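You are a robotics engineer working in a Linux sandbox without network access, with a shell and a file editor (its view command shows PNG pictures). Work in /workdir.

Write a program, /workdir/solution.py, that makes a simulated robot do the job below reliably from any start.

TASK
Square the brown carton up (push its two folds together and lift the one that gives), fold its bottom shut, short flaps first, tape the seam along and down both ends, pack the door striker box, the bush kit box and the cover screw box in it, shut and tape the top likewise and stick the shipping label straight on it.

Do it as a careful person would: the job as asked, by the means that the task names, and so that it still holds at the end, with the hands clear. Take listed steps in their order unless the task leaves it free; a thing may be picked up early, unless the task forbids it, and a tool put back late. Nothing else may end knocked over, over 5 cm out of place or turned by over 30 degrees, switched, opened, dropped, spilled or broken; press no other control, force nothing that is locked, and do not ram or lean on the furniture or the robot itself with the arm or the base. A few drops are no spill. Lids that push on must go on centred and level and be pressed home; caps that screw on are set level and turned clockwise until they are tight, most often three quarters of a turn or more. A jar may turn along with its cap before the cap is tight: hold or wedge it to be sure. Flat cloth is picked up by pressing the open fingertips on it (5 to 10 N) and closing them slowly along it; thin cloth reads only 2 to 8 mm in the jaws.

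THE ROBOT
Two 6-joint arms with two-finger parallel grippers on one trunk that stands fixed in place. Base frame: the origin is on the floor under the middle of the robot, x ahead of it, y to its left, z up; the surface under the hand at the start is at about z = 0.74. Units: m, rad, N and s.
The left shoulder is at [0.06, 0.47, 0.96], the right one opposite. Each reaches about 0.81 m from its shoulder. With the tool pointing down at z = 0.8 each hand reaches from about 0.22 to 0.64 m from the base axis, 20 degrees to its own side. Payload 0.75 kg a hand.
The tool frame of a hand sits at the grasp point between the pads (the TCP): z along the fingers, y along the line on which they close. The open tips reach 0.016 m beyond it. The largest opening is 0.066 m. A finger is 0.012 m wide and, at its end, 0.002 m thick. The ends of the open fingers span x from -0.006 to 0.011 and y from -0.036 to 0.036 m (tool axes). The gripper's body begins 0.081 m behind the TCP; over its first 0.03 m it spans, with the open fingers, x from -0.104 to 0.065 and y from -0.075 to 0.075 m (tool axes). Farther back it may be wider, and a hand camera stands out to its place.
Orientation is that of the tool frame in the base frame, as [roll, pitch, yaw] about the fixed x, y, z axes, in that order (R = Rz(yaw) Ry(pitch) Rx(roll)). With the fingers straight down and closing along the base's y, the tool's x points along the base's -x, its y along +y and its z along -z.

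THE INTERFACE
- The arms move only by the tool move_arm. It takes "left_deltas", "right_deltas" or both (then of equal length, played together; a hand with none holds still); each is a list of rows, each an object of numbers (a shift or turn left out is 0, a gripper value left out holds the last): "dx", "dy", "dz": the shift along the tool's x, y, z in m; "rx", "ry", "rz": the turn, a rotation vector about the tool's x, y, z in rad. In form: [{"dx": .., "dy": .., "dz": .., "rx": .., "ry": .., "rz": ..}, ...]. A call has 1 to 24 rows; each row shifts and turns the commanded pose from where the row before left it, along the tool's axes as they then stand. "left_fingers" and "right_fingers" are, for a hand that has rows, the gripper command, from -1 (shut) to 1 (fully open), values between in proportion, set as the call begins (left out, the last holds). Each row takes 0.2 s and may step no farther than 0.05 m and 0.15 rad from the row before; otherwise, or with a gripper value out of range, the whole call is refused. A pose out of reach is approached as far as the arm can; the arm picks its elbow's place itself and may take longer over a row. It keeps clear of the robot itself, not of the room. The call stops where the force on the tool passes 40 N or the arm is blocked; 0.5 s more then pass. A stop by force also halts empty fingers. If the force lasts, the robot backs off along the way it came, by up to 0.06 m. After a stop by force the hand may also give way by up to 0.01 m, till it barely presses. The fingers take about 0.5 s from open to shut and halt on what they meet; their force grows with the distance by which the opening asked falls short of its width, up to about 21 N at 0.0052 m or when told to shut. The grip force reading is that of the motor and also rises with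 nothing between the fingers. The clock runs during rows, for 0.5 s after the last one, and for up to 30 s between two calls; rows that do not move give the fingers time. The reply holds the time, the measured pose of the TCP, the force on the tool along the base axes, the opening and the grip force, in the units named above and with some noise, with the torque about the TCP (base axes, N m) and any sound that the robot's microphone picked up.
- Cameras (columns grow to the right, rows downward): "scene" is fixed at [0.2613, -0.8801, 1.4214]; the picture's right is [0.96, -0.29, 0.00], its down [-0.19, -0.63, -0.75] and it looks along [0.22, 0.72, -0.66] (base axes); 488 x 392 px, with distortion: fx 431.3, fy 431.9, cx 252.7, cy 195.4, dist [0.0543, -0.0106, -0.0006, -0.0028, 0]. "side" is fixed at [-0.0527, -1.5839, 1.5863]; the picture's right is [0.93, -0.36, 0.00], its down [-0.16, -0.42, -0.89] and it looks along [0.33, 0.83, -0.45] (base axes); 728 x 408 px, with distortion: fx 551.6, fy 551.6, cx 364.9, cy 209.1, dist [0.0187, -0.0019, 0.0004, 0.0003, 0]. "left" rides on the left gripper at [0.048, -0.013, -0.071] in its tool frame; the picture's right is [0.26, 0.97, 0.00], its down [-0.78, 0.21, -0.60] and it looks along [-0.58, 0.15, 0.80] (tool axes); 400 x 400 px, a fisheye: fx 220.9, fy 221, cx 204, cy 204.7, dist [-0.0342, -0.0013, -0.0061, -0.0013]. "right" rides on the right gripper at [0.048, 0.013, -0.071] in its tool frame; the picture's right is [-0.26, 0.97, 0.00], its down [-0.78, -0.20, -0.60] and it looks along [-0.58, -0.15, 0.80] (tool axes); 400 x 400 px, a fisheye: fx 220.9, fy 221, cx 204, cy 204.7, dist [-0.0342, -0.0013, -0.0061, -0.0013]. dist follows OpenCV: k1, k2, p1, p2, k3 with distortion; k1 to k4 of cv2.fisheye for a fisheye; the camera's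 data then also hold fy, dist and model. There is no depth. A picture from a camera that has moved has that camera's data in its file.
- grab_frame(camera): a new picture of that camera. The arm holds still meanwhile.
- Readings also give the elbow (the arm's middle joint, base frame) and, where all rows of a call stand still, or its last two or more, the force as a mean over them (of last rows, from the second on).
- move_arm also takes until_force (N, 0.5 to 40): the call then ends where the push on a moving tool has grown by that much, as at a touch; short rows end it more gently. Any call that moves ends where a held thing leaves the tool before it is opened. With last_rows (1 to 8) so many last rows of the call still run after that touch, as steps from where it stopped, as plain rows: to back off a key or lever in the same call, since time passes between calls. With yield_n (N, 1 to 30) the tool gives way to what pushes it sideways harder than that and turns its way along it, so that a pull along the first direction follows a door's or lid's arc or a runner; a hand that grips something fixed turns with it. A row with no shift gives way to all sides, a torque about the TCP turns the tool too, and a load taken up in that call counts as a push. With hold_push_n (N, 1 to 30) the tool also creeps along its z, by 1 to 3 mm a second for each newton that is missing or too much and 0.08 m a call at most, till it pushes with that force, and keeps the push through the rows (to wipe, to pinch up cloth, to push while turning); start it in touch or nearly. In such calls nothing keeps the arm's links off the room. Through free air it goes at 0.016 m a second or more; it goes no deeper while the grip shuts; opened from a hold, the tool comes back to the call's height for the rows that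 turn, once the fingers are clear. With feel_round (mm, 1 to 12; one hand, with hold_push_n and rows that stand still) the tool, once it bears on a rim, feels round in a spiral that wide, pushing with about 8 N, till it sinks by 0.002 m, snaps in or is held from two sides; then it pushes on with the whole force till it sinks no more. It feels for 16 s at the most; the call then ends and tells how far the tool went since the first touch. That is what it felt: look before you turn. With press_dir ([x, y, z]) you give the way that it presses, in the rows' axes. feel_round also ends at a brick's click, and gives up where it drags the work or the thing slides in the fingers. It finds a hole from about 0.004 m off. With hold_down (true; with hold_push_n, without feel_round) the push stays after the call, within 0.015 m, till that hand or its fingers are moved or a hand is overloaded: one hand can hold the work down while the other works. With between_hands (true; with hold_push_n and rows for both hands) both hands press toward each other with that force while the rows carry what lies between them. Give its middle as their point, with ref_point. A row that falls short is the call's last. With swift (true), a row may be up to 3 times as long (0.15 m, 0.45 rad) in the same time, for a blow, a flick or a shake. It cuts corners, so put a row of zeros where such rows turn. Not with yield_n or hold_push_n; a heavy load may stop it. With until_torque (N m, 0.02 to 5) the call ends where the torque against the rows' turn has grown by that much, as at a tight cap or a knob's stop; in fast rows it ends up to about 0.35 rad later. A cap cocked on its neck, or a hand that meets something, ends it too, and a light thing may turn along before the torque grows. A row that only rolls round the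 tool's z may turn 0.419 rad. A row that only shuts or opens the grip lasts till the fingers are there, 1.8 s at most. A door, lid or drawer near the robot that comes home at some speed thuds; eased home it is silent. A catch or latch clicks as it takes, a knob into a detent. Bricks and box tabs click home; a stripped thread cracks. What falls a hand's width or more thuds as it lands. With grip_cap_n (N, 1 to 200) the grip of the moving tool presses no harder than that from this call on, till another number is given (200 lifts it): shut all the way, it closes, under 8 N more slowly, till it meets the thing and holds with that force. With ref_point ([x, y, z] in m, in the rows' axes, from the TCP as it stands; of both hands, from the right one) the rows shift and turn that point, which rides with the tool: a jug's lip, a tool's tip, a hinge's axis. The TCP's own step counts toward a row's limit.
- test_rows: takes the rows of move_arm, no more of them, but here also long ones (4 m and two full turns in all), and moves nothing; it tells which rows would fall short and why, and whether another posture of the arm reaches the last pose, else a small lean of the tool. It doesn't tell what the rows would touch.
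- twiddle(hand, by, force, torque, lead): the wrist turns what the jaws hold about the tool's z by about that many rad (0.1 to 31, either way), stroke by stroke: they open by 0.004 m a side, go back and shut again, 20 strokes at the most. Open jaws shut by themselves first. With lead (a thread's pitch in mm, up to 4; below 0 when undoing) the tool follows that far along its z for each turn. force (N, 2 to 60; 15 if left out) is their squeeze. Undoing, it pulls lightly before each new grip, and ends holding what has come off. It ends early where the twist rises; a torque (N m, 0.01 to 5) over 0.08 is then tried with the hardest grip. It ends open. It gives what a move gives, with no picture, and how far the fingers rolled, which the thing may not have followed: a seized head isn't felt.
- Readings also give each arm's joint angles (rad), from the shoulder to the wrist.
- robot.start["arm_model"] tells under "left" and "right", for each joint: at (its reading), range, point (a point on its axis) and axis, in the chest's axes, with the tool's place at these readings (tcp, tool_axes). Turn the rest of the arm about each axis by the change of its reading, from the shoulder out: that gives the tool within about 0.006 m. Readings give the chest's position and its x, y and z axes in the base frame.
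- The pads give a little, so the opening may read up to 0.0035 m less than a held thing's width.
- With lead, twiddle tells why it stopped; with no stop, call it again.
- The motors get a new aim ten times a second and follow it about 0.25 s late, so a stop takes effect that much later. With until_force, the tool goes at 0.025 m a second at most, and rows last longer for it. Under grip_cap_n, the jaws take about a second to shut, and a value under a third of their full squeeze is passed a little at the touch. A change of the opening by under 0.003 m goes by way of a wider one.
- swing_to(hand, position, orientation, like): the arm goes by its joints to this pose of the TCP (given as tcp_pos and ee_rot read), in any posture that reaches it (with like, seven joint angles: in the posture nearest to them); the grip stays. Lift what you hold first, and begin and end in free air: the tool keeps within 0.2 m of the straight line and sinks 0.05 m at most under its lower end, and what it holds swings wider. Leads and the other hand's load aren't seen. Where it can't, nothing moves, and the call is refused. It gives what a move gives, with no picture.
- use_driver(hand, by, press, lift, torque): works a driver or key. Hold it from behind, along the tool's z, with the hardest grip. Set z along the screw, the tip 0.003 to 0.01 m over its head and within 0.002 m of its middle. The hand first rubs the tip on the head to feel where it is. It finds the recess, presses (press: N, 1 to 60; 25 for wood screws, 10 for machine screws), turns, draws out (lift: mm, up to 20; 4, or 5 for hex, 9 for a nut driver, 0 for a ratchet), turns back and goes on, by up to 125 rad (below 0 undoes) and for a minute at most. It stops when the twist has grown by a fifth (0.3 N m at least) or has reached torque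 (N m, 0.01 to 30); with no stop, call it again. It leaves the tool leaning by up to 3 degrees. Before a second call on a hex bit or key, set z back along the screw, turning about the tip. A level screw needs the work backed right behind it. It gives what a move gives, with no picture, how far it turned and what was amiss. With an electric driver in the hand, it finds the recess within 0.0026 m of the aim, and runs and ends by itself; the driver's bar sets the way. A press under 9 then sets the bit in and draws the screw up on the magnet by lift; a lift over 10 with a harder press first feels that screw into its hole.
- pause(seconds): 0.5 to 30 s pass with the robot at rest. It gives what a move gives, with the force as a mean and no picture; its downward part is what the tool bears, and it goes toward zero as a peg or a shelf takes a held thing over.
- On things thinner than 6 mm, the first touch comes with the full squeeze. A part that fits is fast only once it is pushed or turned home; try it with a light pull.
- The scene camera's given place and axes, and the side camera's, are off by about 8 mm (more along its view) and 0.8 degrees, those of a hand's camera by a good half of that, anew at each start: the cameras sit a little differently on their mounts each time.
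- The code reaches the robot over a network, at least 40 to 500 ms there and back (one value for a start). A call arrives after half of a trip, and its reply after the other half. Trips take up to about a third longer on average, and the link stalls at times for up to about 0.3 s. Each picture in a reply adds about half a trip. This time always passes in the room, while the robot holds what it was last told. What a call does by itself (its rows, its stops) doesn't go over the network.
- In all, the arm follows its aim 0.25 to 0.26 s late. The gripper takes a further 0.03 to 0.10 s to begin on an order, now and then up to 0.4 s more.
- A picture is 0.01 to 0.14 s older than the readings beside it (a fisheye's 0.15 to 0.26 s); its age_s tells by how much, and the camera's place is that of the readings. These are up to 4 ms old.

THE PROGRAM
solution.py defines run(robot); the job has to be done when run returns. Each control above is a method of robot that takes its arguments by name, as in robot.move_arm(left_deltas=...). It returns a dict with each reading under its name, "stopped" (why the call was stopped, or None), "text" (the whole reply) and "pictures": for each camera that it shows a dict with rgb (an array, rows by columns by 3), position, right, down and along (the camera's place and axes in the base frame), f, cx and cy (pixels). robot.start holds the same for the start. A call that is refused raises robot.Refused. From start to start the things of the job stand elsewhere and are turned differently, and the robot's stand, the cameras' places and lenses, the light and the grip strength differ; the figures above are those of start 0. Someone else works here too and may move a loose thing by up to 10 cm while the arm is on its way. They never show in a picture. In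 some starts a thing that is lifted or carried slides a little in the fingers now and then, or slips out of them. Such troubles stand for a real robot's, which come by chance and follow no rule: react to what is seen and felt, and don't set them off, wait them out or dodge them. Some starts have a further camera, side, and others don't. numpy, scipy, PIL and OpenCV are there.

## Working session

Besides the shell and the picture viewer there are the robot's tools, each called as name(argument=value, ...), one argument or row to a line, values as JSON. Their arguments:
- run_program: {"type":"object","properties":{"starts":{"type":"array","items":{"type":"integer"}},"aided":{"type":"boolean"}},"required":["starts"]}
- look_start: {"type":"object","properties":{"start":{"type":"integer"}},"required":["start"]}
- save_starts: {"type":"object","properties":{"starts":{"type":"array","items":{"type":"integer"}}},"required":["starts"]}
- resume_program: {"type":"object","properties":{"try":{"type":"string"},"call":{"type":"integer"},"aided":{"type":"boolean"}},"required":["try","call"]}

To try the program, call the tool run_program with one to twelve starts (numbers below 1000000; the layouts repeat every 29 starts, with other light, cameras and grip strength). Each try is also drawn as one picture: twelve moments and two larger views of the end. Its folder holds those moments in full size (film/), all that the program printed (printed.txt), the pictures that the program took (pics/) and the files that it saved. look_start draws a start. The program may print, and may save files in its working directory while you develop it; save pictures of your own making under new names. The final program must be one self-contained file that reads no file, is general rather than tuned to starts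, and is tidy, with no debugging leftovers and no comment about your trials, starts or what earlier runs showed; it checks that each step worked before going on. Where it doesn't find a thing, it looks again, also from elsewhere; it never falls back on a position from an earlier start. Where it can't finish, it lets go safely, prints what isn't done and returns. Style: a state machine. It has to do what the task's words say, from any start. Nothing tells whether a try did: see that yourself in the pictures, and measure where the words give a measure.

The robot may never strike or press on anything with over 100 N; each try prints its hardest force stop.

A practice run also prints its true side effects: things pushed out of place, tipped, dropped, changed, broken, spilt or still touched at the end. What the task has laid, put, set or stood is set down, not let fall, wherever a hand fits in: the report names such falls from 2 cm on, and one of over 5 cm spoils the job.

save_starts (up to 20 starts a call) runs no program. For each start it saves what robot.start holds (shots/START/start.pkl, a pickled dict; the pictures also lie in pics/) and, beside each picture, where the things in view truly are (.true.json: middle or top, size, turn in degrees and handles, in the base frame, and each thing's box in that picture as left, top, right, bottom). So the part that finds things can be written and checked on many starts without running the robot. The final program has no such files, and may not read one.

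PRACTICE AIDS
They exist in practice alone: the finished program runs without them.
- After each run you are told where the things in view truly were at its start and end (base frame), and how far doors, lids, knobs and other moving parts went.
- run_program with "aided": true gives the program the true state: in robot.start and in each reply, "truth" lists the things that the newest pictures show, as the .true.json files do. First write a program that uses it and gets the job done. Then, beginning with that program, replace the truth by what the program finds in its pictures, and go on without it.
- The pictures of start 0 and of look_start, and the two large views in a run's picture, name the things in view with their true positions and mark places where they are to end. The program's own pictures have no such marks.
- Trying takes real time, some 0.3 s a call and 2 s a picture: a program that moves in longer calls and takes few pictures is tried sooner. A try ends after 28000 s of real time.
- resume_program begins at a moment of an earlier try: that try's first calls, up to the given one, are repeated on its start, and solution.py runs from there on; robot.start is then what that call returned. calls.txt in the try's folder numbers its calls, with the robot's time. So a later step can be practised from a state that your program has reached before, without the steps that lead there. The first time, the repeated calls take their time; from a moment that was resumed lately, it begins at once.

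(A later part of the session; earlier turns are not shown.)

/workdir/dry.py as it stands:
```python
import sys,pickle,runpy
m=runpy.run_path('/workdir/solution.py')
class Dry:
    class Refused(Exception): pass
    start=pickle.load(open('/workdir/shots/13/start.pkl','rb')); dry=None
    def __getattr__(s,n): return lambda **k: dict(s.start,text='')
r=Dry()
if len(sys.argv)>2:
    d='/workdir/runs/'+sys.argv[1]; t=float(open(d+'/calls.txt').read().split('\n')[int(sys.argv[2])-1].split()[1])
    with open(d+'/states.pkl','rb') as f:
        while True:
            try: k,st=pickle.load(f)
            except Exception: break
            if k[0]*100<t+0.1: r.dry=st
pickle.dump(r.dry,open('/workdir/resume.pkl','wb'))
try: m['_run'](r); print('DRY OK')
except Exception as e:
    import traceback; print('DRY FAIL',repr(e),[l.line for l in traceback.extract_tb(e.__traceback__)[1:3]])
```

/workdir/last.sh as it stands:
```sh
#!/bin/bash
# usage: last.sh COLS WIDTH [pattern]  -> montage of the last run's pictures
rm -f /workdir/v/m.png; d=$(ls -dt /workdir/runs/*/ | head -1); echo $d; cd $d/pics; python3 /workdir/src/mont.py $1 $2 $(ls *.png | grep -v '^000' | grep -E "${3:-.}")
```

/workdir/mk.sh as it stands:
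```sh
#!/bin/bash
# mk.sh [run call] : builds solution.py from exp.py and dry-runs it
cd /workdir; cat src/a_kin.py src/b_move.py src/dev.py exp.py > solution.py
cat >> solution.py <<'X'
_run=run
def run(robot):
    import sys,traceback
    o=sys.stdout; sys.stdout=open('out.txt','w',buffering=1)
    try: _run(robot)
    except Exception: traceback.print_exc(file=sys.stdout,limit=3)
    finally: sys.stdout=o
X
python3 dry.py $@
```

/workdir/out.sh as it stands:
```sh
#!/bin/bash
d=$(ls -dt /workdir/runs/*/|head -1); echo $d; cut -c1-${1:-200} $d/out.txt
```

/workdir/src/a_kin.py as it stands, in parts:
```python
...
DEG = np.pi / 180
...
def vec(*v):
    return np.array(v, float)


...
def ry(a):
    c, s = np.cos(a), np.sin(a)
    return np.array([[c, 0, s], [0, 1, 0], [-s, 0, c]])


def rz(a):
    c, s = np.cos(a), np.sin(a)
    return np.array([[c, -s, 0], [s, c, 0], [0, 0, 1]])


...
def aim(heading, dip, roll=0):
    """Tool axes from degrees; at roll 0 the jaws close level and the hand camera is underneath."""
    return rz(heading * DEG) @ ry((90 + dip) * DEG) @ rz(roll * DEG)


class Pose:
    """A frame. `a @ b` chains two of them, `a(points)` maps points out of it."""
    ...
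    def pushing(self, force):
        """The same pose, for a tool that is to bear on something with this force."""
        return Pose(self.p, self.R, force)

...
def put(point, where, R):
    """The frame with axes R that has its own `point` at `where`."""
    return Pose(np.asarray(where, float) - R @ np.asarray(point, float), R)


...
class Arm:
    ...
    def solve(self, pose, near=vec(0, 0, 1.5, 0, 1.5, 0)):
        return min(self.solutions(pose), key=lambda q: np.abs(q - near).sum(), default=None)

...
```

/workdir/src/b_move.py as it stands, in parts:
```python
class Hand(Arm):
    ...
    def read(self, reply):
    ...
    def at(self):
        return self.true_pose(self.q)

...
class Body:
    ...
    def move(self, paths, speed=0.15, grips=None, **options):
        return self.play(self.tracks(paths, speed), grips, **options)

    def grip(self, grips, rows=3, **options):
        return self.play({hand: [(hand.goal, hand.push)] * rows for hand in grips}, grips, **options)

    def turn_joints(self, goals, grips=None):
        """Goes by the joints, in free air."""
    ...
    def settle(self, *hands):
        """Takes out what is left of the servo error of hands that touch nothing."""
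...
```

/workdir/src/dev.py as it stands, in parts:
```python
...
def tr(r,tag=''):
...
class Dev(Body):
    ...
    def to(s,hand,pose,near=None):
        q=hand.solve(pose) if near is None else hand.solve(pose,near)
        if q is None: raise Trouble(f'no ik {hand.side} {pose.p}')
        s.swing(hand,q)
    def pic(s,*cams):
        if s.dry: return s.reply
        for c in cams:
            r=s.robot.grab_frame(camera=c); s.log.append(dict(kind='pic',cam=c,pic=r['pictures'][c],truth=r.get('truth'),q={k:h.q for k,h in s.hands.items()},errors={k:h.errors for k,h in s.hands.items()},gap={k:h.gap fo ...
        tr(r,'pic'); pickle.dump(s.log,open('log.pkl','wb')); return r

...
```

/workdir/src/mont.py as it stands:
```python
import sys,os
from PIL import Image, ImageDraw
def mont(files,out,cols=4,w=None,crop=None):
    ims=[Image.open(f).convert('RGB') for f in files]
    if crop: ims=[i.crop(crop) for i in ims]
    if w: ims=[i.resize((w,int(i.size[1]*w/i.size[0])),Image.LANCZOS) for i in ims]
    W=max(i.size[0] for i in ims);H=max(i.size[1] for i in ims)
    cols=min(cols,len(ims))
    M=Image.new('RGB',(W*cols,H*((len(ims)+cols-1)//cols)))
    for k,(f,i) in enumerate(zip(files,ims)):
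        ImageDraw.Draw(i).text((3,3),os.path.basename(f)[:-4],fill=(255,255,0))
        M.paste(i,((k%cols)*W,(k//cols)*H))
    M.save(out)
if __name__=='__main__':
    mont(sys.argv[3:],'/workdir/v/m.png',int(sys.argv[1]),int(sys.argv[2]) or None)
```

resume_program(
  try="032_start13",
  call=40,
  aided=true,
)

```text
start 13: the program ran to its end; ended at 106 s after 26 calls; force stops 0; side effects: sp carton right bottom is still touched; sp carton front bottom is still touched; picture: runs/037_start13/film.png
truly, at the start (base frame, m): brown carton middle [0.44, -0.125, 0.742], turned -90.0 degrees; door striker box middle [0.323, 0.072, 0.761], turned -169.0 degrees; brown carton inside top [0.395, -0.125, 0.818], turned -90.0 degrees; bush kit box middle [0.507, 0.082, 0.758], turned -10.0 degrees; cover screw box middle [0.472, 0.201, 0.755], turned -42.0 degrees; shipping label middle [0.588, 0.13, 0.815], turned -90.0 degrees; brown carton left bottom flap middle [0.355, -0.09, 0.748], turned to 0.0 degrees (shut 90.0, open 0.0); brown carton front bottom flap middle [0.351, -0.125, 0.742], turned to 0.0 degrees (shut 90.0, open 0.0); brown carton left wall middle [0.44, -0.09, 0.748], turned to 2.0 degrees (shut 90.0, open 0.0); brown carton back bottom flap middle [0.351, -0.275, 0.751], turned to 0.0 degrees (shut 90.0, open 0.0); brown carton back wall middle [0.44, -0.275, 0.751], turned to 178.0 degrees (shut 90.0, open 0.0); brown carton right bottom flap middle [0.355, -0.31, 0.744], turned to -0.0 degrees (shut 90.0, open 0.0); brown carton left top flap middle [0.525, -0.09, 0.748], turned to 0.0 degrees (shut 90.0, open 0.0); brown carton right wall middle [0.44, -0.31, 0.744], turned to 2.0 degrees (shut 90.0, open 0.0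); brown carton front top flap middle [0.529, -0.125, 0.742], turned to 0.0 degrees (shut 90.0, open 0.0); brown carton back top flap middle [0.529, -0.275, 0.751], turned to 0.0 degrees (shut 90.0, open 0.0)
truly, at the end (base frame, m): brown carton middle [0.336, -0.063, 0.866], turned -107.0 degrees; door striker box middle [0.323, 0.072, 0.761], turned -169.0 degrees; brown carton inside top [0.409, -0.086, 0.911], turned -107.0 degrees; bush kit box middle [0.507, 0.082, 0.758], turned -10.0 degrees; cover screw box middle [0.472, 0.201, 0.755], turned -42.0 degrees; shipping label middle [0.588, 0.13, 0.815], turned -90.0 degrees; brown carton front bottom flap middle [0.337, -0.064, 0.955], turned to 2.4 degrees (shut 90.0, open 0.0); brown carton right bottom flap middle [0.386, -0.154, 0.902], turned to 107.5 degrees (shut 90.0, open 0.0); brown carton back bottom flap middle [0.484, -0.102, 0.955], turned to 0.5 degrees (shut 90.0, open 0.0); brown carton back wall middle [0.485, -0.102, 0.866], turned to 87.5 degrees (shut 90.0, open 0.0); brown carton left bottom flap middle [0.436, -0.004, 0.937], turned to 50.9 degrees (shut 90.0, open 0.0); brown carton right wall middle [0.377, -0.19, 0.866], turned to 92.5 degrees (shut 90.0, open 0.0); brown carton left wall middle [0.443, 0.024, 0.866], turned to 92.5 degrees (shut 90.0, open 0.0); brown carton back top flap middle [0.483, -0.102, 0.778], turned to 1.7 degrees (shut 90.0, open 0.0); brown carton front top flap middle [0.336, -0.063, 0.778], turned to -0.1 degrees (shut 90.0, open 0.0); brown carton right top flap middle [0.377, -0.189, 0.782], turned to -0.0 degrees (shut 90.0, open 0.0)
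truly, parts that move: brown carton left bottom flap turns from 90 (shut) to 0 (open) degrees: 0 at the start, 0 to 97.5 on the way, 50.9 at the end; brown carton front bottom flap turns from 90 (shut) to 0 (open) degrees: 0 at the start, -3.3 to 5.3 on the way, 2.4 at the end; brown carton left wall turns from 90 (shut) to 0 (open) degrees: 2 at the start, 2 to 92.5 on the way, 92.5 at the end; brown carton back bottom flap turns from 90 (shut) to 0 (open) degrees: 0 at the start, -3.4 to 2.9 on the way, 0.5 at the end; brown carton back wall turns from 90 (shut) to 0 (open) degrees: 178 at the start, 87.5 to 178 on the way, 87.5 at the end; brown carton right bottom flap turns from 90 (shut) to 0 (open) degrees: -0 at the start, -0 to 109.4 on the way, 107.5 at the end; brown carton left top flap turns from 90 (shut) to 0 (open) degrees: 0 at the start, 0 to 0 on the way, 0 at the end; brown carton right wall turns from 90 (shut) to 0 (open) degrees: 2 at the start, 2 to 92.5 on the way, 92.5 at the end
```

```bash
cd /workdir; ./out.sh 150; ./last.sh 4 400
```

```text
/workdir/runs/037_start13/
   T  carton [0.294, -0.099, 0.866] y-86 t90 btf=1 lw=85.1 rw=85.1
   T 0 carton [0.294, -0.095, 0.866] y-86 t90 btf=1 lw=83.6 rw=83.6
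   T 15 carton [0.298, -0.087, 0.867] y-87 t90 btf=1 lbf=10.9 lw=80.7 rbf=7.8 rw=80.7
   T 30 carton [0.301, -0.084, 0.866] y-88 t90 btf=2.1 fbf=-1.2 lbf=22.7 lw=80.6 rbf=17.5 rw=80.6
   T 50 carton [0.303, -0.087, 0.866] y-88 t90 bbf=-3.4 btf=2.8 fbf=-3.3 lbf=37.7 lw=81.8 rbf=38.1 rw=81.8
   T 70 carton [0.301, -0.089, 0.866] y-89 t90 bbf=-2.7 btf=2.2 fbf=-1.9 lbf=57.6 lw=85.9 rbf=62.8 rw=85.9
   T 90 carton [0.299, -0.089, 0.866] y-89 t90 bbf=-1.5 fbf=-1.4 lbf=78.1 lw=87.4 rbf=86.6 rw=87.4
   T 110 carton [0.299, -0.088, 0.866] y-89 t90 bbf=-1.5 fbf=-1.4 lbf=96.2 lw=87.4 rbf=109.4 rw=87.4
   T wedge carton [0.3, -0.083, 0.866] y-88 t90 bbf=-1.5 btf=1.4 fbf=-1.4 lbf=97.5 lw=87.4 rbf=107.6 rw=87.4
   T left off carton [0.3, -0.082, 0.866] y-88 t90 bbf=-1.4 btf=1 fbf=-1.4 lbf=51 lw=87.4 rbf=107.5 rw=87.4
   T pic carton [0.3, -0.082, 0.866] y-88 t90 bbf=-1.4 btf=1 fbf=-1.4 lbf=51 lw=87.4 rbf=107.5 rw=87.4
   T  carton [0.3, -0.082, 0.866] y-88 t90 bbf=-1.3 fbf=-1.4 lbf=51 lw=87.4 rbf=107.5 rw=87.4
   T 0 carton [0.3, -0.082, 0.866] y-88 t90 bbf=-1.3 fbf=-1.4 lbf=51 lw=87.4 rbf=107.5 rw=87.4
   T 15 carton [0.3, -0.081, 0.866] y-88 t90 bbf=-1.3 lbf=51 lw=87.4 rbf=107.5 rw=87.4
   T 30 carton [0.301, -0.084, 0.867] y-88 t90 btf=1.6 fbf=2 lbf=51 lw=88.2 rbf=107.5 rw=88.2
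   T 50 carton [0.307, -0.086, 0.866] y-90 t90 bbf=2.9 btf=3.6 fbf=5.3 lbf=51 lw=90.9 rbf=107.1 rw=90.9
   T 70 carton [0.318, -0.077, 0.866] y-96 t90 btf=3.2 fbf=4 lbf=50.9 lw=92.5 rbf=107.3 rw=92.5
   T 90 carton [0.334, -0.064, 0.866] y-106 t90 btf=1.7 fbf=2.6 lbf=50.9 lw=92.5 rbf=107.5 rw=92.5
   T pic carton [0.335, -0.063, 0.866] y-107 t90 btf=1.7 fbf=2.4 lbf=50.9 lw=92.5 rbf=107.5 rw=92.5
/workdir/runs/037_start13/
```

View /workdir/v/m.png

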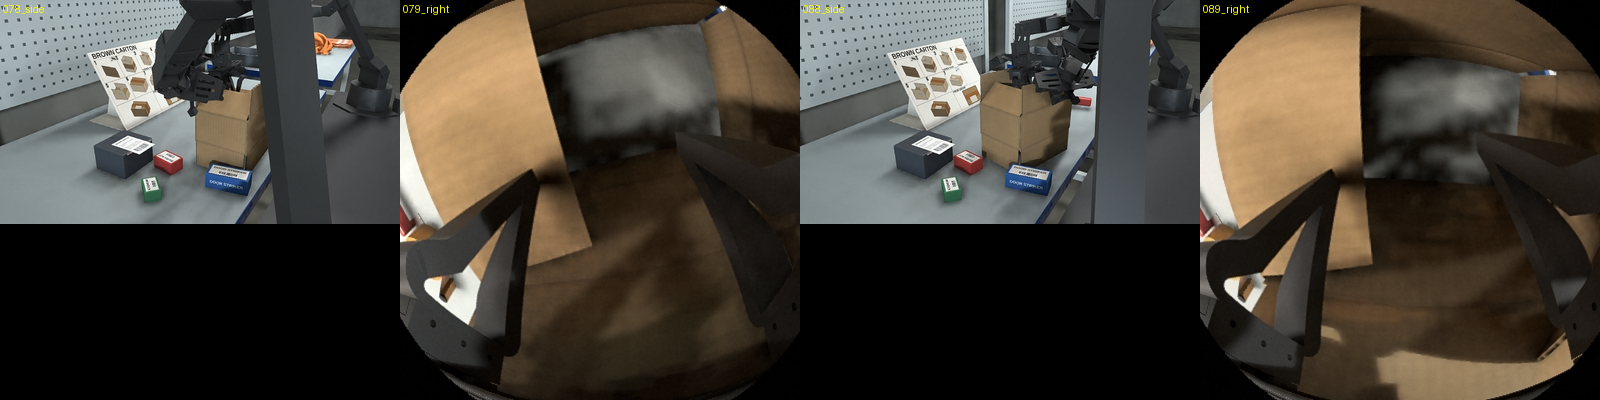

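```bash
cd /workdir; cat >> src/dev.py <<'E'
def flap(out,hinge,a,r,off=0.002):
    a=a*DEG; return hinge+r*(Z*np.cos(a)-out*np.sin(a))+off*(out*np.cos(a)+Z*np.sin(a))
G=0.066
E
cat > exp.py <<'E'
def run(robot):
    b=Dev(robot,13); L,R=b.left,b.right; b.verbose=False
    T=Pose((0.3735,-0.1005,0.918),rz(-2*DEG))
    def near(a,off=0): return T@put(tip,flap(-X,vec(-0.0767,0.04,-0.002),a,0.052,0.006+off),aim(-60,np.interp(a,(0,90),(55,55)),0))
    b.move({h:h.aim+vec(0,-h.sign*0.08,0.09) for h in (L,R)},grips={R:G})
    b.to(L,near(0,0.03)+vec(0,0.1,0.08)); b.to(R,T@put(tip,(0.03,0,0.12),aim(0,100,0)))
    b.move({R:T@put(tip,(0.03,0,0.025),aim(0,100,0))},0.1); b.settle(R)
    for z in (0.01,0,-0.01,-0.025): b.move({R:T@put(tip,(0.03,0,z),aim(0,100,0))},0.05); tr(b.reply,z); print(R.gap)
    b.move({L:[near(0,0.03)]},0.1); tr(b.reply)
    for a in (0,15,30,50,70,90): b.move({L:near(a)},0.08); tr(b.reply,a)
    b.pic('side','right')
E
./mk.sh 034_start13 63 | grep -v T | tail -12
```

```text
r [ 0.406 -0.102  0.924] [0.77 0.65 1.08 0.15 1.51 0.82]
0.0
r [ 0.406 -0.102  0.909] [0.77 0.66 1.11 0.15 1.47 0.81]
0.0
l [ 0.258 -0.048  0.981] [ 1.25  0.31  1.54 -0.13  0.66  0.21]
l [ 0.288 -0.05   0.981] [ 1.19  0.34  1.48 -0.07  0.67  0.12]
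l [ 0.302 -0.05   0.981] [ 1.16  0.36  1.45 -0.05  0.67  0.08]
l [ 0.315 -0.05   0.977] [ 1.13  0.38  1.43 -0.02  0.67  0.04]
l [ 0.33  -0.051  0.967] [ 1.11  0.42  1.41  0.    0.66 -0.  ]
l [ 0.341 -0.051  0.953] [ 1.08  0.45  1.41  0.02  0.63 -0.03]
l [ 0.346 -0.052  0.935] [ 1.08  0.47  1.43  0.03  0.58 -0.05]
DRY OK
```

resume_program(
  try="034_start13",
  call=63,
  aided=true,
)

```text
start 13: the program ran to its end; ended at 186 s after 3 calls; force stops 0; side effects: none; picture: runs/038_start13/film.png
truly, at the start (base frame, m): brown carton middle [0.44, -0.125, 0.742], turned -90.0 degrees; door striker box middle [0.323, 0.072, 0.761], turned -169.0 degrees; brown carton inside top [0.395, -0.125, 0.818], turned -90.0 degrees; bush kit box middle [0.507, 0.082, 0.758], turned -10.0 degrees; cover screw box middle [0.472, 0.201, 0.755], turned -42.0 degrees; shipping label middle [0.588, 0.13, 0.815], turned -90.0 degrees; brown carton left bottom flap middle [0.355, -0.09, 0.748], turned to 0.0 degrees (shut 90.0, open 0.0); brown carton front bottom flap middle [0.351, -0.125, 0.742], turned to 0.0 degrees (shut 90.0, open 0.0); brown carton left wall middle [0.44, -0.09, 0.748], turned to 2.0 degrees (shut 90.0, open 0.0); brown carton back bottom flap middle [0.351, -0.275, 0.751], turned to 0.0 degrees (shut 90.0, open 0.0); brown carton back wall middle [0.44, -0.275, 0.751], turned to 178.0 degrees (shut 90.0, open 0.0); brown carton right bottom flap middle [0.355, -0.31, 0.744], turned to -0.0 degrees (shut 90.0, open 0.0); brown carton left top flap middle [0.525, -0.09, 0.748], turned to 0.0 degrees (shut 90.0, open 0.0); brown carton right wall middle [0.44, -0.31, 0.744], turned to 2.0 degrees (shut 90.0, open 0.0);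 brown carton front top flap middle [0.529, -0.125, 0.742], turned to 0.0 degrees (shut 90.0, open 0.0); brown carton back top flap middle [0.529, -0.275, 0.751], turned to 0.0 degrees (shut 90.0, open 0.0)
truly, at the end (base frame, m): brown carton middle [0.297, -0.096, 0.866], turned -91.0 degrees; door striker box middle [0.323, 0.072, 0.761], turned -169.0 degrees; brown carton inside top [0.374, -0.097, 0.911], turned -91.0 degrees; bush kit box middle [0.507, 0.082, 0.758], turned -10.0 degrees; cover screw box middle [0.472, 0.201, 0.755], turned -42.0 degrees; shipping label middle [0.588, 0.13, 0.815], turned -90.0 degrees; brown carton right bottom flap middle [0.374, -0.174, 0.913], turned to 90.3 degrees (shut 90.0, open 0.0); brown carton front bottom flap middle [0.296, -0.096, 0.955], turned to -1.3 degrees (shut 90.0, open 0.0); brown carton right wall middle [0.372, -0.212, 0.866], turned to 87.4 degrees (shut 90.0, open 0.0); brown carton back bottom flap middle [0.451, -0.105, 0.955], turned to -1.3 degrees (shut 90.0, open 0.0); brown carton left bottom flap middle [0.373, -0.026, 0.92], turned to 80.2 degrees (shut 90.0, open 0.0); brown carton left wall middle [0.376, 0.011, 0.866], turned to 87.4 degrees (shut 90.0, open 0.0); brown carton back wall middle [0.45, -0.105, 0.866], turned to 92.6 degrees (shut 90.0, open 0.0); brown carton right top flap middle [0.371, -0.212, 0.782], turned to -0.0 degrees (shut 90.0, open 0.0); brown carton left top flap middle [0.376, 0.011, 0.782], turned to 0.0 degrees (shut 90.0, open 0.0); brown carton back top flap middle [0.45, -0.105, 0.778], turned to 0.6 degrees (shut 90.0, open 0.0)
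truly, parts that move: brown carton left bottom flap turns from 90 (shut) to 0 (open) degrees: 0 at the start, 0 to 80.2 on the way, 80.2 at the end; brown carton front bottom flap turns from 90 (shut) to 0 (open) degrees: 0 at the start, -1.3 to 0 on the way, -1.3 at the end; brown carton left wall turns from 90 (shut) to 0 (open) degrees: 2 at the start, 2 to 87.4 on the way, 87.4 at the end; brown carton back bottom flap turns from 90 (shut) to 0 (open) degrees: 0 at the start, -1.3 to 0 on the way, -1.3 at the end; brown carton back wall turns from 90 (shut) to 0 (open) degrees: 178 at the start, 92.6 to 178 on the way, 92.6 at the end; brown carton right bottom flap turns from 90 (shut) to 0 (open) degrees: -0 at the start, -0 to 90.3 on the way, 90.3 at the end; brown carton left top flap turns from 90 (shut) to 0 (open) degrees: 0 at the start, 0 to 0 on the way, 0 at the end; brown carton right wall turns from 90 (shut) to 0 (open) degrees: 2 at the start, 2 to 87.4 on the way, 87.4 at the end
```

```bash
cd /workdir; ./out.sh 150; ./last.sh 4 400
```

```text
/workdir/runs/038_start13/
Traceback (most recent call last):
  File "solution.py", line 325, in swing
    reply = self.robot.swing_to(hand=hand.side, position=pose.p.tolist(), like=np.insert(q, 2, 0).tolist(),
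Refused: it found no way there; nothing moved

During handling of the above exception, another exception occurred:

Traceback (most recent call last):
  File "solution.py", line 426, in run
    try: _run(robot)
         ~~~~^^^^^^^
  File "solution.py", line 416, in run
    b.to(L,near(0,0.03)+vec(0,0.1,0.08)); b.to(R,T@put(tip,(0.03,0,0.12),aim(0,100,0)))
                                          ~~~~^^^^^^^^^^^^^^^^^^^^^^^^^^^^^^^^^^^^^^^^^
  File "solution.py", line 391, in to
    s.swing(hand,q)
    ~~~~~~~^^^^^^^^
<run_path>.Trouble: it found no way there; nothing moved
/workdir/runs/038_start13/./last.sh: line 3: cd: /workdir/runs/038_start13//pics: No such file or directory
ls: cannot access '*.png': No such file or directory
Traceback (most recent call last):
  File "/workdir/src/mont.py", line 15, in <module>
    mont(sys.argv[3:],'/workdir/v/m.png',int(sys.argv[1]),int(sys.argv[2]) or None)
    ~~~~^^^^^^^^^^^^^^^^^^^^^^^^^^^^^^^^^^^^^^^^^^^^^^^^^^^^^^^^^^^^^^^^^^^^^^^^^^^
  File "/workdir/src/mont.py", line 7, in mont
    W=max(i.size[0] for i in ims);H=max(i.size[1] for i in ims)
ValueError: max() iterable argument is empty
```

```bash
cd /workdir; python3 - <<'E'
s=open('exp.py').read()
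a=s.index("    b.move({h:h.aim+vec"); b=s.index("    b.move({R:T@put(tip,(0.03,0,0.025)")
s=s[:a]+"    b.turn_joints({R:R.solve(T@put(tip,(0.03,-0.2,0.12),aim(0,100,0)))}); print(R.q,R.goal); b.move({R:T@put(tip,(0.03,0,0.12),aim(0,100,0)),L:L.aim+Y*0.05})\n"+s[b:]
open('exp.py','w').write(s)
E
./mk.sh 038_start13 65 | tail -1
```

```text
DRY OK
```

resume_program(
  try="038_start13",
  call=65,
  aided=true,
)

```text
start 13: the program ran to its end; ended at 208 s after 17 calls; force stops 0; side effects: sp carton left bottom is still touched; sp carton back bottom is still touched; sp carton front bottom is still touched; sp carton right bottom is still touched; picture: runs/039_start13/film.png
truly, at the start (base frame, m): brown carton middle [0.44, -0.125, 0.742], turned -90.0 degrees; door striker box middle [0.323, 0.072, 0.761], turned -169.0 degrees; brown carton inside top [0.395, -0.125, 0.818], turned -90.0 degrees; bush kit box middle [0.507, 0.082, 0.758], turned -10.0 degrees; cover screw box middle [0.472, 0.201, 0.755], turned -42.0 degrees; shipping label middle [0.588, 0.13, 0.815], turned -90.0 degrees; brown carton left bottom flap middle [0.355, -0.09, 0.748], turned to 0.0 degrees (shut 90.0, open 0.0); brown carton front bottom flap middle [0.351, -0.125, 0.742], turned to 0.0 degrees (shut 90.0, open 0.0); brown carton left wall middle [0.44, -0.09, 0.748], turned to 2.0 degrees (shut 90.0, open 0.0); brown carton back bottom flap middle [0.351, -0.275, 0.751], turned to 0.0 degrees (shut 90.0, open 0.0); brown carton back wall middle [0.44, -0.275, 0.751], turned to 178.0 degrees (shut 90.0, open 0.0); brown carton right bottom flap middle [0.355, -0.31, 0.744], turned to -0.0 degrees (shut 90.0, open 0.0); brown carton left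 top flap middle [0.525, -0.09, 0.748], turned to 0.0 degrees (shut 90.0, open 0.0); brown carton right wall middle [0.44, -0.31, 0.744], turned to 2.0 degrees (shut 90.0, open 0.0); brown carton front top flap middle [0.529, -0.125, 0.742], turned to 0.0 degrees (shut 90.0, open 0.0); brown carton back top flap middle [0.529, -0.275, 0.751], turned to 0.0 degrees (shut 90.0, open 0.0)
truly, at the end (base frame, m): brown carton middle [0.316, -0.105, 0.866], turned -95.0 degrees; door striker box middle [0.323, 0.072, 0.761], turned -169.0 degrees; brown carton inside top [0.393, -0.112, 0.911], turned -95.0 degrees; bush kit box middle [0.507, 0.082, 0.758], turned -10.0 degrees; cover screw box middle [0.472, 0.201, 0.755], turned -42.0 degrees; shipping label middle [0.588, 0.13, 0.815], turned -90.0 degrees; brown carton front bottom flap middle [0.325, -0.106, 0.954], turned to 12.4 degrees (shut 90.0, open 0.0); brown carton back bottom flap middle [0.465, -0.111, 0.954], turned to 7.8 degrees (shut 90.0, open 0.0); brown carton left bottom flap middle [0.401, -0.034, 0.903], turned to 104.6 degrees (shut 90.0, open 0.0); brown carton back wall middle [0.47, -0.112, 0.866], turned to 87.6 degrees (shut 90.0, open 0.0); brown carton right bottom flap middle [0.385, -0.182, 0.911], turned to 93.0 degrees (shut 90.0, open 0.0); brown carton left wall middle [0.403, 0.003, 0.866], turned to 92.4 degrees (shut 90.0, open 0.0); brown carton right wall middle [0.384, -0.22, 0.866], turned to 92.4 degrees (shut 90.0, open 0.0); brown carton back top flap middle [0.464, -0.111, 0.777], turned to 8.6 degrees (shut 90.0, open 0.0); brown carton front top flap middle [0.315, -0.105, 0.778], turned to -1.8 degrees (shut 90.0, open 0.0); brown carton left top flap middle [0.402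, 0.003, 0.781], turned to 0.0 degrees (shut 90.0, open 0.0)
truly, parts that move: brown carton left bottom flap turns from 90 (shut) to 0 (open) degrees: 0 at the start, 0 to 104.6 on the way, 104.6 at the end; brown carton front bottom flap turns from 90 (shut) to 0 (open) degrees: 0 at the start, -1.3 to 12.6 on the way, 12.4 at the end; brown carton left wall turns from 90 (shut) to 0 (open) degrees: 2 at the start, 2 to 92.4 on the way, 92.4 at the end; brown carton back bottom flap turns from 90 (shut) to 0 (open) degrees: 0 at the start, -1.3 to 7.8 on the way, 7.8 at the end; brown carton back wall turns from 90 (shut) to 0 (open) degrees: 178 at the start, 87.6 to 178 on the way, 87.6 at the end; brown carton right bottom flap turns from 90 (shut) to 0 (open) degrees: -0 at the start, -0 to 95.4 on the way, 93 at the end; brown carton left top flap turns from 90 (shut) to 0 (open) degrees: 0 at the start, 0 to 0 on the way, 0 at the end; brown carton right wall turns from 90 (shut) to 0 (open) degrees: 2 at the start, 2 to 92.4 on the way, 92.4 at the end
```

```bash
cd /workdir; ./out.sh 150; ./last.sh 4 400
```

```text
/workdir/runs/039_start13/
[0.42292862 0.15371284 1.41098486 0.09750254 1.70643564 0.489     ] [0.41941984 0.15005304 1.41390881 0.10362417 1.70591414 0.48561209]
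   T 0.01 carton [0.297, -0.096, 0.866] y-91 t90 bbf=-1.3 fbf=-1.3 lbf=82.9 lw=87.4 rbf=90.3 rw=87.4
0.0659
   T 0 carton [0.297, -0.096, 0.866] y-91 t90 bbf=-1.3 fbf=-1.3 lbf=88.6 lw=87.4 rbf=81.3 rw=87.4
0.0659
   T -0.01 carton [0.297, -0.096, 0.866] y-91 t90 bbf=-1.3 fbf=-1.3 lbf=95 lw=87.4 rbf=87.7 rw=87.4
0.0655
   T -0.025 carton [0.297, -0.097, 0.866] y-91 t90 bbf=-1.3 fbf=-1.3 lbf=103.9 lw=87.4 rbf=95.3 rw=87.4
0.0659
   T  carton [0.297, -0.097, 0.866] y-91 t90 bbf=-1.3 fbf=-1.3 lbf=104 lw=87.4 rbf=95.4 rw=87.4
   T 0 carton [0.297, -0.097, 0.866] y-91 t90 bbf=-1.3 lbf=104.1 lw=87.4 rbf=95.4 rw=87.4
   T 15 carton [0.298, -0.097, 0.867] y-91 t90 btf=1.2 fbf=5.4 lbf=104.3 lw=87.7 rbf=95.3 rw=87.7
   T 30 carton [0.3, -0.101, 0.867] y-91 t90 btf=3.3 fbf=9.9 lbf=104.4 lw=88.9 rbf=94.1 rw=88.9
   T 50 carton [0.306, -0.104, 0.866] y-92 t90 bbf=4.7 btf=6.3 fbf=12.6 lbf=104.6 lw=90.8 rbf=92.9 rw=90.8
   T 70 carton [0.313, -0.104, 0.866] y-95 t90 bbf=7.1 btf=7.1 fbf=12 lbf=104.5 lw=92.4 rbf=92.9 rw=92.4
   T 90 carton [0.316, -0.105, 0.866] y-95 t90 bbf=7.8 btf=8.5 fbf=12.2 ftf=-1.8 lbf=104.6 lw=92.4 rbf=92.9 rw=92.4
   T pic carton [0.316, -0.105, 0.866] y-95 t90 bbf=7.8 btf=8.6 fbf=12.4 ftf=-1.8 lbf=104.6 lw=92.4 rbf=92.9 rw=92.4
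/workdir/runs/039_start13/
```

View /workdir/v/m.png

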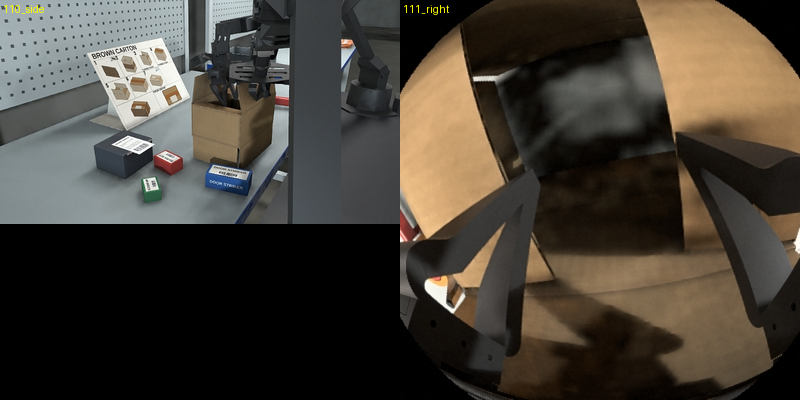

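```bash
cd /workdir
sed -n 66,71p runs/039*/calls.txt; cat > exp.py <<'E'
def run(robot):
    b=Dev(robot,13); L,R=b.left,b.right; b.verbose=False
    T=Pose((0.3735,-0.1005,0.918),rz(-2*DEG))
    def near(a,off=0): return T@put(tip,flap(-X,vec(-0.0767,0.04,-0.002),a,np.interp(a,(0,90),(0.058,0.052)),0.006+off),aim(-60,55,0))
    def far(a,off=0): return T@put(tip-Y*G/2,flap(X,vec(0.0767,-0.04,-0.002),a,np.interp(a,(0,90),(0.055,0.044)),np.interp(a,(0,90),(0.002,0.008))+off),aim(90,50,0))
    b.grip({R:0.05})
    b.move({R:T@put(tip,(0.028,0,-0.009),aim(0,96,0))},0.05); tr(b.reply); b.grip({R:G}); tr(b.reply); print(R.gap)
    b.move({R:T@put(tip,(0.028,0,-0.021),aim(0,96,0))},0.05); tr(b.reply); print(R.gap)
    b.move({L:[near(0,0.03)]},0.1); tr(b.reply)
    for a in (0,15,30,50,70,90): b.move({L:near(a)},0.08); tr(b.reply,a); print(L.force,(L.at.p-L.aim.p).round(3),(R.at.p-R.aim.p).round(3))
    b.move({L:near(90).pushing(-8*Z)},0.08); tr(b.reply)
    b.grip({R:0.04}); b.move({R:[R.aim+Z*0.12,far(0,0.015)+Z*0.07]},0.1); tr(b.reply); b.grip({R:G})
    b.move({R:far(0,0.015)},0.1)
    for a in (0,15,30,50,70,90): b.move({R:far(a)},0.08); tr(b.reply,a)
    b.move({R:far(90).pushing(-8*Z)},0.08); tr(b.reply)
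    b.pic('side','right','left')
E
./mk.sh 039_start13 70 | grep -v T | tail -12
```

```text
66 191.1 s move_arm
67 192.1 s move_arm
68 194.3 s move_arm
69 196.0 s move_arm
70 197.0 s move_arm
71 197.8 s move_arm
r [ 0.403 -0.102  0.913] [0.79 0.61 1.18 0.1  1.4  0.84]
r [ 0.432 -0.153  1.053] [ 0.47  0.17  1.53  0.69  1.11 -1.23]
r [ 0.432 -0.153  1.053] [ 0.47  0.17  1.53  0.69  1.11 -1.23]
r [ 0.432 -0.153  0.983] [ 0.47  0.23  1.69  0.77  0.95 -1.39]
r [ 0.417 -0.152  0.983] [ 0.49  0.19  1.75  0.77  0.92 -1.39]
r [ 0.405 -0.152  0.98 ] [ 0.51  0.16  1.8   0.78  0.9  -1.4 ]
r [ 0.393 -0.152  0.975] [ 0.53  0.14  1.85  0.8   0.87 -1.41]
r [ 0.381 -0.151  0.964] [ 0.54  0.13  1.91  0.82  0.82 -1.44]
r [ 0.374 -0.151  0.95 ] [ 0.55  0.13  1.96  0.85  0.78 -1.48]
r [ 0.371 -0.151  0.936] [ 0.56  0.15  1.99  0.89  0.75 -1.52]
r [ 0.371 -0.151  0.936] [ 0.56  0.15  1.99  0.89  0.75 -1.52]
DRY OK
```

resume_program(
  try="039_start13",
  call=70,
  aided=true,
)

```text
start 13: the program ran to its end; ended at 231 s after 26 calls; force stops 0; side effects: sp carton right bottom is still touched; sp carton front bottom is still touched; picture: runs/040_start13/film.png
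truly, at the start (base frame, m): brown carton middle [0.44, -0.125, 0.742], turned -90.0 degrees; door striker box middle [0.323, 0.072, 0.761], turned -169.0 degrees; brown carton inside top [0.395, -0.125, 0.818], turned -90.0 degrees; bush kit box middle [0.507, 0.082, 0.758], turned -10.0 degrees; cover screw box middle [0.472, 0.201, 0.755], turned -42.0 degrees; shipping label middle [0.588, 0.13, 0.815], turned -90.0 degrees; brown carton left bottom flap middle [0.355, -0.09, 0.748], turned to 0.0 degrees (shut 90.0, open 0.0); brown carton front bottom flap middle [0.351, -0.125, 0.742], turned to 0.0 degrees (shut 90.0, open 0.0); brown carton left wall middle [0.44, -0.09, 0.748], turned to 2.0 degrees (shut 90.0, open 0.0); brown carton back bottom flap middle [0.351, -0.275, 0.751], turned to 0.0 degrees (shut 90.0, open 0.0); brown carton back wall middle [0.44, -0.275, 0.751], turned to 178.0 degrees (shut 90.0, open 0.0); brown carton right bottom flap middle [0.355, -0.31, 0.744], turned to -0.0 degrees (shut 90.0, open 0.0); brown carton left top flap middle [0.525, -0.09, 0.748], turned to 0.0 degrees (shut 90.0, open 0.0); brown carton right wall middle [0.44, -0.31, 0.744], turned to 2.0 degrees (shut 90.0, open 0.0); brown carton front top flap middle [0.529, -0.125, 0.742], turned to 0.0 degrees (shut 90.0, open 0.0); brown carton back top flap middle [0.529, -0.275, 0.751], turned to 0.0 degrees (shut 90.0, open 0.0)
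truly, at the end (base frame, m): brown carton middle [0.348, -0.096, 0.866], turned -110.0 degrees; door striker box middle [0.323, 0.072, 0.761], turned -169.0 degrees; brown carton inside top [0.419, -0.122, 0.914], turned -110.0 degrees; bush kit box middle [0.507, 0.082, 0.758], turned -10.0 degrees; cover screw box middle [0.472, 0.201, 0.755], turned -42.0 degrees; shipping label middle [0.588, 0.13, 0.815], turned -90.0 degrees; brown carton right bottom flap middle [0.393, -0.194, 0.915], turned to 91.1 degrees (shut 90.0, open 0.0); brown carton front bottom flap middle [0.342, -0.094, 0.955], turned to -4.3 degrees (shut 90.0, open 0.0); brown carton right wall middle [0.38, -0.23, 0.869], turned to 87.4 degrees (shut 90.0, open 0.0); brown carton left bottom flap middle [0.442, -0.055, 0.922], turned to 80.1 degrees (shut 90.0, open 0.0); brown carton back bottom flap middle [0.488, -0.154, 0.961], turned to -1.3 degrees (shut 90.0, open 0.0); brown carton back wall middle [0.49, -0.155, 0.872], turned to 92.6 degrees (shut 90.0, open 0.0); brown carton left wall middle [0.458, -0.021, 0.869], turned to 87.4 degrees (shut 90.0, open 0.0); brown carton front top flap middle [0.351, -0.097, 0.778], turned to -1.0 degrees (shut 90.0, open 0.0); brown carton right top flap middle [0.383, -0.231, 0.784], turned to -0.0 degrees (shut 90.0, open 0.0); brown carton left top flap middle [0.461, -0.022, 0.784], turned to -0.0 degrees (shut 90.0, open 0.0)
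truly, parts that move: brown carton left bottom flap turns from 90 (shut) to 0 (open) degrees: 0 at the start, 0 to 95.2 on the way, 80.1 at the end; brown carton front bottom flap turns from 90 (shut) to 0 (open) degrees: 0 at the start, -4.5 to 14.8 on the way, -4.3 at the end; brown carton left wall turns from 90 (shut) to 0 (open) degrees: 2 at the start, 2 to 88.3 on the way, 87.4 at the end; brown carton back bottom flap turns from 90 (shut) to 0 (open) degrees: 0 at the start, -1.8 to 0 on the way, -1.3 at the end; brown carton back wall turns from 90 (shut) to 0 (open) degrees: 178 at the start, 91.6 to 178 on the way, 92.6 at the end; brown carton right bottom flap turns from 90 (shut) to 0 (open) degrees: -0 at the start, -0 to 115.2 on the way, 91.1 at the end; brown carton left top flap turns from 90 (shut) to 0 (open) degrees: 0 at the start, 0 to 0 on the way, -0 at the end; brown carton right wall turns from 90 (shut) to 0 (open) degrees: 2 at the start, 2 to 88.3 on the way, 87.4 at the end
```

```bash
cd /workdir; ./out.sh 150; ./last.sh 4 400
```

```text
/workdir/runs/040_start13/
   T  carton [0.297, -0.095, 0.866] y-91 t90 bbf=-1.3 fbf=-1.3 lbf=80.5 lw=87.4 rbf=90.3 rw=87.4
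   T  carton [0.297, -0.094, 0.866] y-90 t90 bbf=-1.3 fbf=-1.3 lbf=69.4 lw=87.6 rbf=80.2 rw=87.6
0.0616
   T  carton [0.299, -0.094, 0.867] y-90 t90 bbf=-1.3 btf=2 fbf=-1.3 lbf=79.8 lw=87.7 rbf=90.8 rw=87.7
0.0569
   T  carton [0.298, -0.1, 0.884] y-88 t90 bbf=-1.8 fbf=-1.3 lbf=93.1 lw=88.3 rbf=114.8 rw=88.3
   T 0 carton [0.298, -0.1, 0.884] y-88 t91 bbf=-1.8 fbf=1.1 lbf=93.5 lw=88.3 rbf=115 rw=88.3
[-3.   5.9 -1. ] [-0.001  0.001 -0.002] [0.002 0.001 0.003]
   T 15 carton [0.3, -0.101, 0.884] y-88 t91 bbf=-1.6 fbf=5.8 lbf=94.6 lw=88.3 rbf=115.2 rw=88.3
[-3.7  5.6 -0.6] [-0.008 -0.003  0.   ] [ 0.003 -0.001  0.002]
   T 30 carton [0.301, -0.102, 0.884] y-89 t91 bbf=-1.5 btf=1.9 fbf=11.4 lbf=95.2 lw=88.2 rbf=115 rw=88.2
[-6.3  5.9  1.5] [-0.012 -0.005  0.004] [ 0.005 -0.003  0.001]
   T 50 carton [0.307, -0.105, 0.879] y-88 t90 bbf=-1.4 btf=3 fbf=13.5 lbf=94.7 lw=87.4 rbf=113.6 rw=87.4
[-8.2  6.   3.7] [-0.021 -0.011  0.008] [ 0.009 -0.007 -0.   ]
   T 70 carton [0.311, -0.106, 0.876] y-88 t90 bbf=-1.4 btf=3.1 fbf=14.4 lbf=94.6 lw=87.4 rbf=112.3 rw=87.4
[-6.9 -0.3  8.4] [-0.03  -0.017  0.012] [ 0.012 -0.009 -0.001]
   T 90 carton [0.314, -0.108, 0.874] y-89 t90 bbf=-1.4 btf=5.2 fbf=14.8 ftf=-1.5 lbf=94.6 lw=87.4 rbf=111.2 rw=87.4
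[-9.  -1.5 10.4] [-0.034 -0.02   0.016] [ 0.014 -0.011 -0.003]
   T  carton [0.315, -0.107, 0.874] y-89 t90 bbf=-1.4 btf=5.8 fbf=14.7 ftf=-1.8 lbf=94.7 lw=87.4 rbf=111 rw=87.4
   T  carton [0.362, -0.096, 0.867] y-93 t90 bbf=-1.3 btf=1.2 ftf=-1.4 lbf=87.1 lw=87.4 rbf=79.8 rw=87.4
   T 0 carton [0.362, -0.096, 0.867] y-93 t90 bbf=-1.3 ftf=-1.4 lbf=87.1 lw=87.4 rbf=79.8 rw=87.4
   T 15 carton [0.357, -0.095, 0.866] y-95 t90 bbf=-1.3 ftf=-1.4 lbf=80.7 lw=87.5 rbf=79.8 rw=87.5
   T 30 carton [0.356, -0.096, 0.866] y-98 t90 bbf=-1.3 fbf=-2.2 ftf=-1.2 lbf=80.2 lw=87.2 rbf=79.8 rw=87.2
   T 50 carton [0.353, -0.096, 0.866] y-103 t90 bbf=-1.3 fbf=-4.4 ftf=-1 lbf=80.1 lw=87.2 rbf=79.8 rw=87.2
   T 70 carton [0.35, -0.096, 0.866] y-108 t88 bbf=-1.3 fbf=-4.5 ftf=-1 lbf=80.1 lw=87.2 rbf=79.8 rw=87.2
   T 90 carton [0.349, -0.096, 0.866] y-110 t88 bbf=-1.3 fbf=-4.3 ftf=-1 lbf=80.1 lw=87.4 rbf=85.9 rw=87.4
   T  carton [0.348, -0.096, 0.866] y-110 t88 bbf=-1.3 fbf=-4.3 ftf=-1 lbf=80.1 lw=87.4 rbf=90.9 rw=87.4
   T pic carton [0.348, -0.096, 0.866] y-110 t88 bbf=-1.3 fbf=-4.3 ftf=-1 lbf=80.1 lw=87.4 rbf=91.1 rw=87.4
/workdir/runs/040_start13/
```

```bash
cd /workdir; ls runs/040*/film runs/039*/film; sed -n 71,84p runs/040*/calls.txt; python3 -c "
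from PIL import Image; import glob
print([Image.open(f).size for f in sorted(glob.glob('runs/039*/film/*'))])"
```

```text
runs/039_start13/film:
00_179s.png
01_179s.png
02_191s.png
03_191s.png
04_191s.png
05_191s.png
06_202s.png
07_202s.png
08_202s.png
09_202s.png
10_208s.png
11_208s.png

runs/040_start13/film:
00_179s.png
01_179s.png
02_191s.png
03_191s.png
04_205s.png
05_205s.png
06_217s.png
07_217s.png
08_228s.png
09_228s.png
10_231s.png
11_231s.png
71 198.4 s move_arm
72 199.4 s move_arm
73 205.4 s move_arm
74 206.4 s move_arm
75 208.8 s move_arm
76 209.9 s move_arm
77 210.7 s move_arm
78 211.5 s move_arm
79 212.5 s move_arm
80 213.5 s move_arm
81 214.5 s move_arm
82 215.3 s move_arm
83 216.9 s move_arm
84 221.4 s move_arm
[(640, 400), (640, 400), (640, 400), (640, 400), (640, 400), (640, 400), (640, 400), (640, 400), (640, 400), (640, 400), (640, 400), (640, 400)]
```

```bash
cd /workdir; cat > exp.py <<'E'
def run(robot):
    b=Dev(robot,13); L,R=b.left,b.right
    b.pic('side','scene','left','right')
    b.move({R:put(tip,R.aim(tip),ry(12*DEG)@R.aim.R)},0.05); tr(b.reply)
    b.move({R:put(tip,R.aim(tip),ry(12*DEG)@R.aim.R)},0.05); tr(b.reply)
E
./mk.sh 040_start13 79 | tail -1
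```

```text
DRY OK
```

resume_program(
  try="040_start13",
  call=79,
  aided=true,
)

```text
start 13: the program ran to its end; ended at 216 s after 6 calls; force stops 0; side effects: sp carton back bottom is still touched; sp carton right bottom is still touched; sp carton front bottom is still touched; sp carton left bottom is still touched; picture: runs/041_start13/film.png
truly, at the start (base frame, m): brown carton middle [0.44, -0.125, 0.742], turned -90.0 degrees; door striker box middle [0.323, 0.072, 0.761], turned -169.0 degrees; brown carton inside top [0.395, -0.125, 0.818], turned -90.0 degrees; bush kit box middle [0.507, 0.082, 0.758], turned -10.0 degrees; cover screw box middle [0.472, 0.201, 0.755], turned -42.0 degrees; shipping label middle [0.588, 0.13, 0.815], turned -90.0 degrees; brown carton left bottom flap middle [0.355, -0.09, 0.748], turned to 0.0 degrees (shut 90.0, open 0.0); brown carton front bottom flap middle [0.351, -0.125, 0.742], turned to 0.0 degrees (shut 90.0, open 0.0); brown carton left wall middle [0.44, -0.09, 0.748], turned to 2.0 degrees (shut 90.0, open 0.0); brown carton back bottom flap middle [0.351, -0.275, 0.751], turned to 0.0 degrees (shut 90.0, open 0.0); brown carton back wall middle [0.44, -0.275, 0.751], turned to 178.0 degrees (shut 90.0, open 0.0); brown carton right bottom flap middle [0.355, -0.31, 0.744], turned to -0.0 degrees (shut 90.0, open 0.0); brown carton left top flap middle [0.525, -0.09, 0.748], turned to 0.0 degrees (shut 90.0, open 0.0); brown carton right wall middle [0.44, -0.31, 0.744], turned to 2.0 degrees (shut 90.0, open 0.0); brown carton front top flap middle [0.529, -0.125, 0.742], turned to 0.0 degrees (shut 90.0, open 0.0); brown carton back top flap middle [0.529,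 -0.275, 0.751], turned to 0.0 degrees (shut 90.0, open 0.0)
truly, at the end (base frame, m): brown carton middle [0.313, -0.098, 0.903], turned -90.0 degrees; door striker box middle [0.323, 0.072, 0.761], turned -169.0 degrees; brown carton inside top [0.399, -0.098, 0.926], turned -90.0 degrees; bush kit box middle [0.507, 0.082, 0.758], turned -10.0 degrees; cover screw box middle [0.472, 0.201, 0.755], turned -42.0 degrees; shipping label middle [0.588, 0.13, 0.815], turned -90.0 degrees; brown carton front bottom flap middle [0.338, -0.098, 0.988], turned to 2.0 degrees (shut 90.0, open 0.0); brown carton back wall middle [0.462, -0.101, 0.863], turned to 91.5 degrees (shut 90.0, open 0.0); brown carton right bottom flap middle [0.397, -0.176, 0.915], turned to 110.8 degrees (shut 90.0, open 0.0); brown carton back bottom flap middle [0.489, -0.101, 0.947], turned to -6.0 degrees (shut 90.0, open 0.0); brown carton left bottom flap middle [0.397, -0.025, 0.923], turned to 97.8 degrees (shut 90.0, open 0.0); brown carton right wall middle [0.388, -0.211, 0.883], turned to 88.5 degrees (shut 90.0, open 0.0); brown carton left wall middle [0.387, 0.012, 0.883], turned to 88.5 degrees (shut 90.0, open 0.0); brown carton back top flap middle [0.44, -0.101, 0.777], turned to -1.1 degrees (shut 90.0, open 0.0); brown carton front top flap middle [0.29, -0.098, 0.817], turned to -0.1 degrees (shut 90.0, open 0.0); brown carton right top flap middle [0.366, -0.212, 0.801], turned to -0.0 degrees (shut 90.0, open 0.0)
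truly, parts that move: brown carton left bottom flap turns from 90 (shut) to 0 (open) degrees: 0 at the start, 0 to 97.8 on the way, 97.8 at the end; brown carton front bottom flap turns from 90 (shut) to 0 (open) degrees: 0 at the start, -1.3 to 13.7 on the way, 2 at the end; brown carton left wall turns from 90 (shut) to 0 (open) degrees: 2 at the start, 2 to 88.5 on the way, 88.5 at the end; brown carton back bottom flap turns from 90 (shut) to 0 (open) degrees: 0 at the start, -6 to 0 on the way, -6 at the end; brown carton back wall turns from 90 (shut) to 0 (open) degrees: 178 at the start, 91.5 to 178 on the way, 91.5 at the end; brown carton right bottom flap turns from 90 (shut) to 0 (open) degrees: -0 at the start, -0 to 115.2 on the way, 110.8 at the end; brown carton left top flap turns from 90 (shut) to 0 (open) degrees: 0 at the start, 0 to 0 on the way, 0 at the end; brown carton right wall turns from 90 (shut) to 0 (open) degrees: 2 at the start, 2 to 88.5 on the way, 88.5 at the end
```

```bash
cd /workdir; ./out.sh 150; ./last.sh 2 700
```

```text
/workdir/runs/041_start13/
   T pic carton [0.307, -0.105, 0.879] y-88 t90 bbf=-1.4 btf=3 fbf=13.7 lbf=94.8 lw=87.4 rbf=113.6 rw=87.4
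r 214.3 r6 [ 0.406 -0.102  0.912] e [12. -7.  5.] [ 0. -2. -2.] F [-3. -6.  2.] g64.4 
   T  carton [0.315, -0.099, 0.89] y-91 t95 bbf=-3.8 fbf=7.2 lbf=95 lw=87.4 rbf=111.9 rw=87.4
r 215.5 r7 [ 0.409 -0.102  0.911] e [ 9. -5.  3.] [ 0. -1. -1.] F [-5. -6. -1.] g64.4 
   T  carton [0.313, -0.098, 0.903] y-90 t105 bbf=-6 btf=-1.1 fbf=2 lbf=97.8 lw=88.5 rbf=110.8 rw=88.5
/workdir/runs/041_start13/
```

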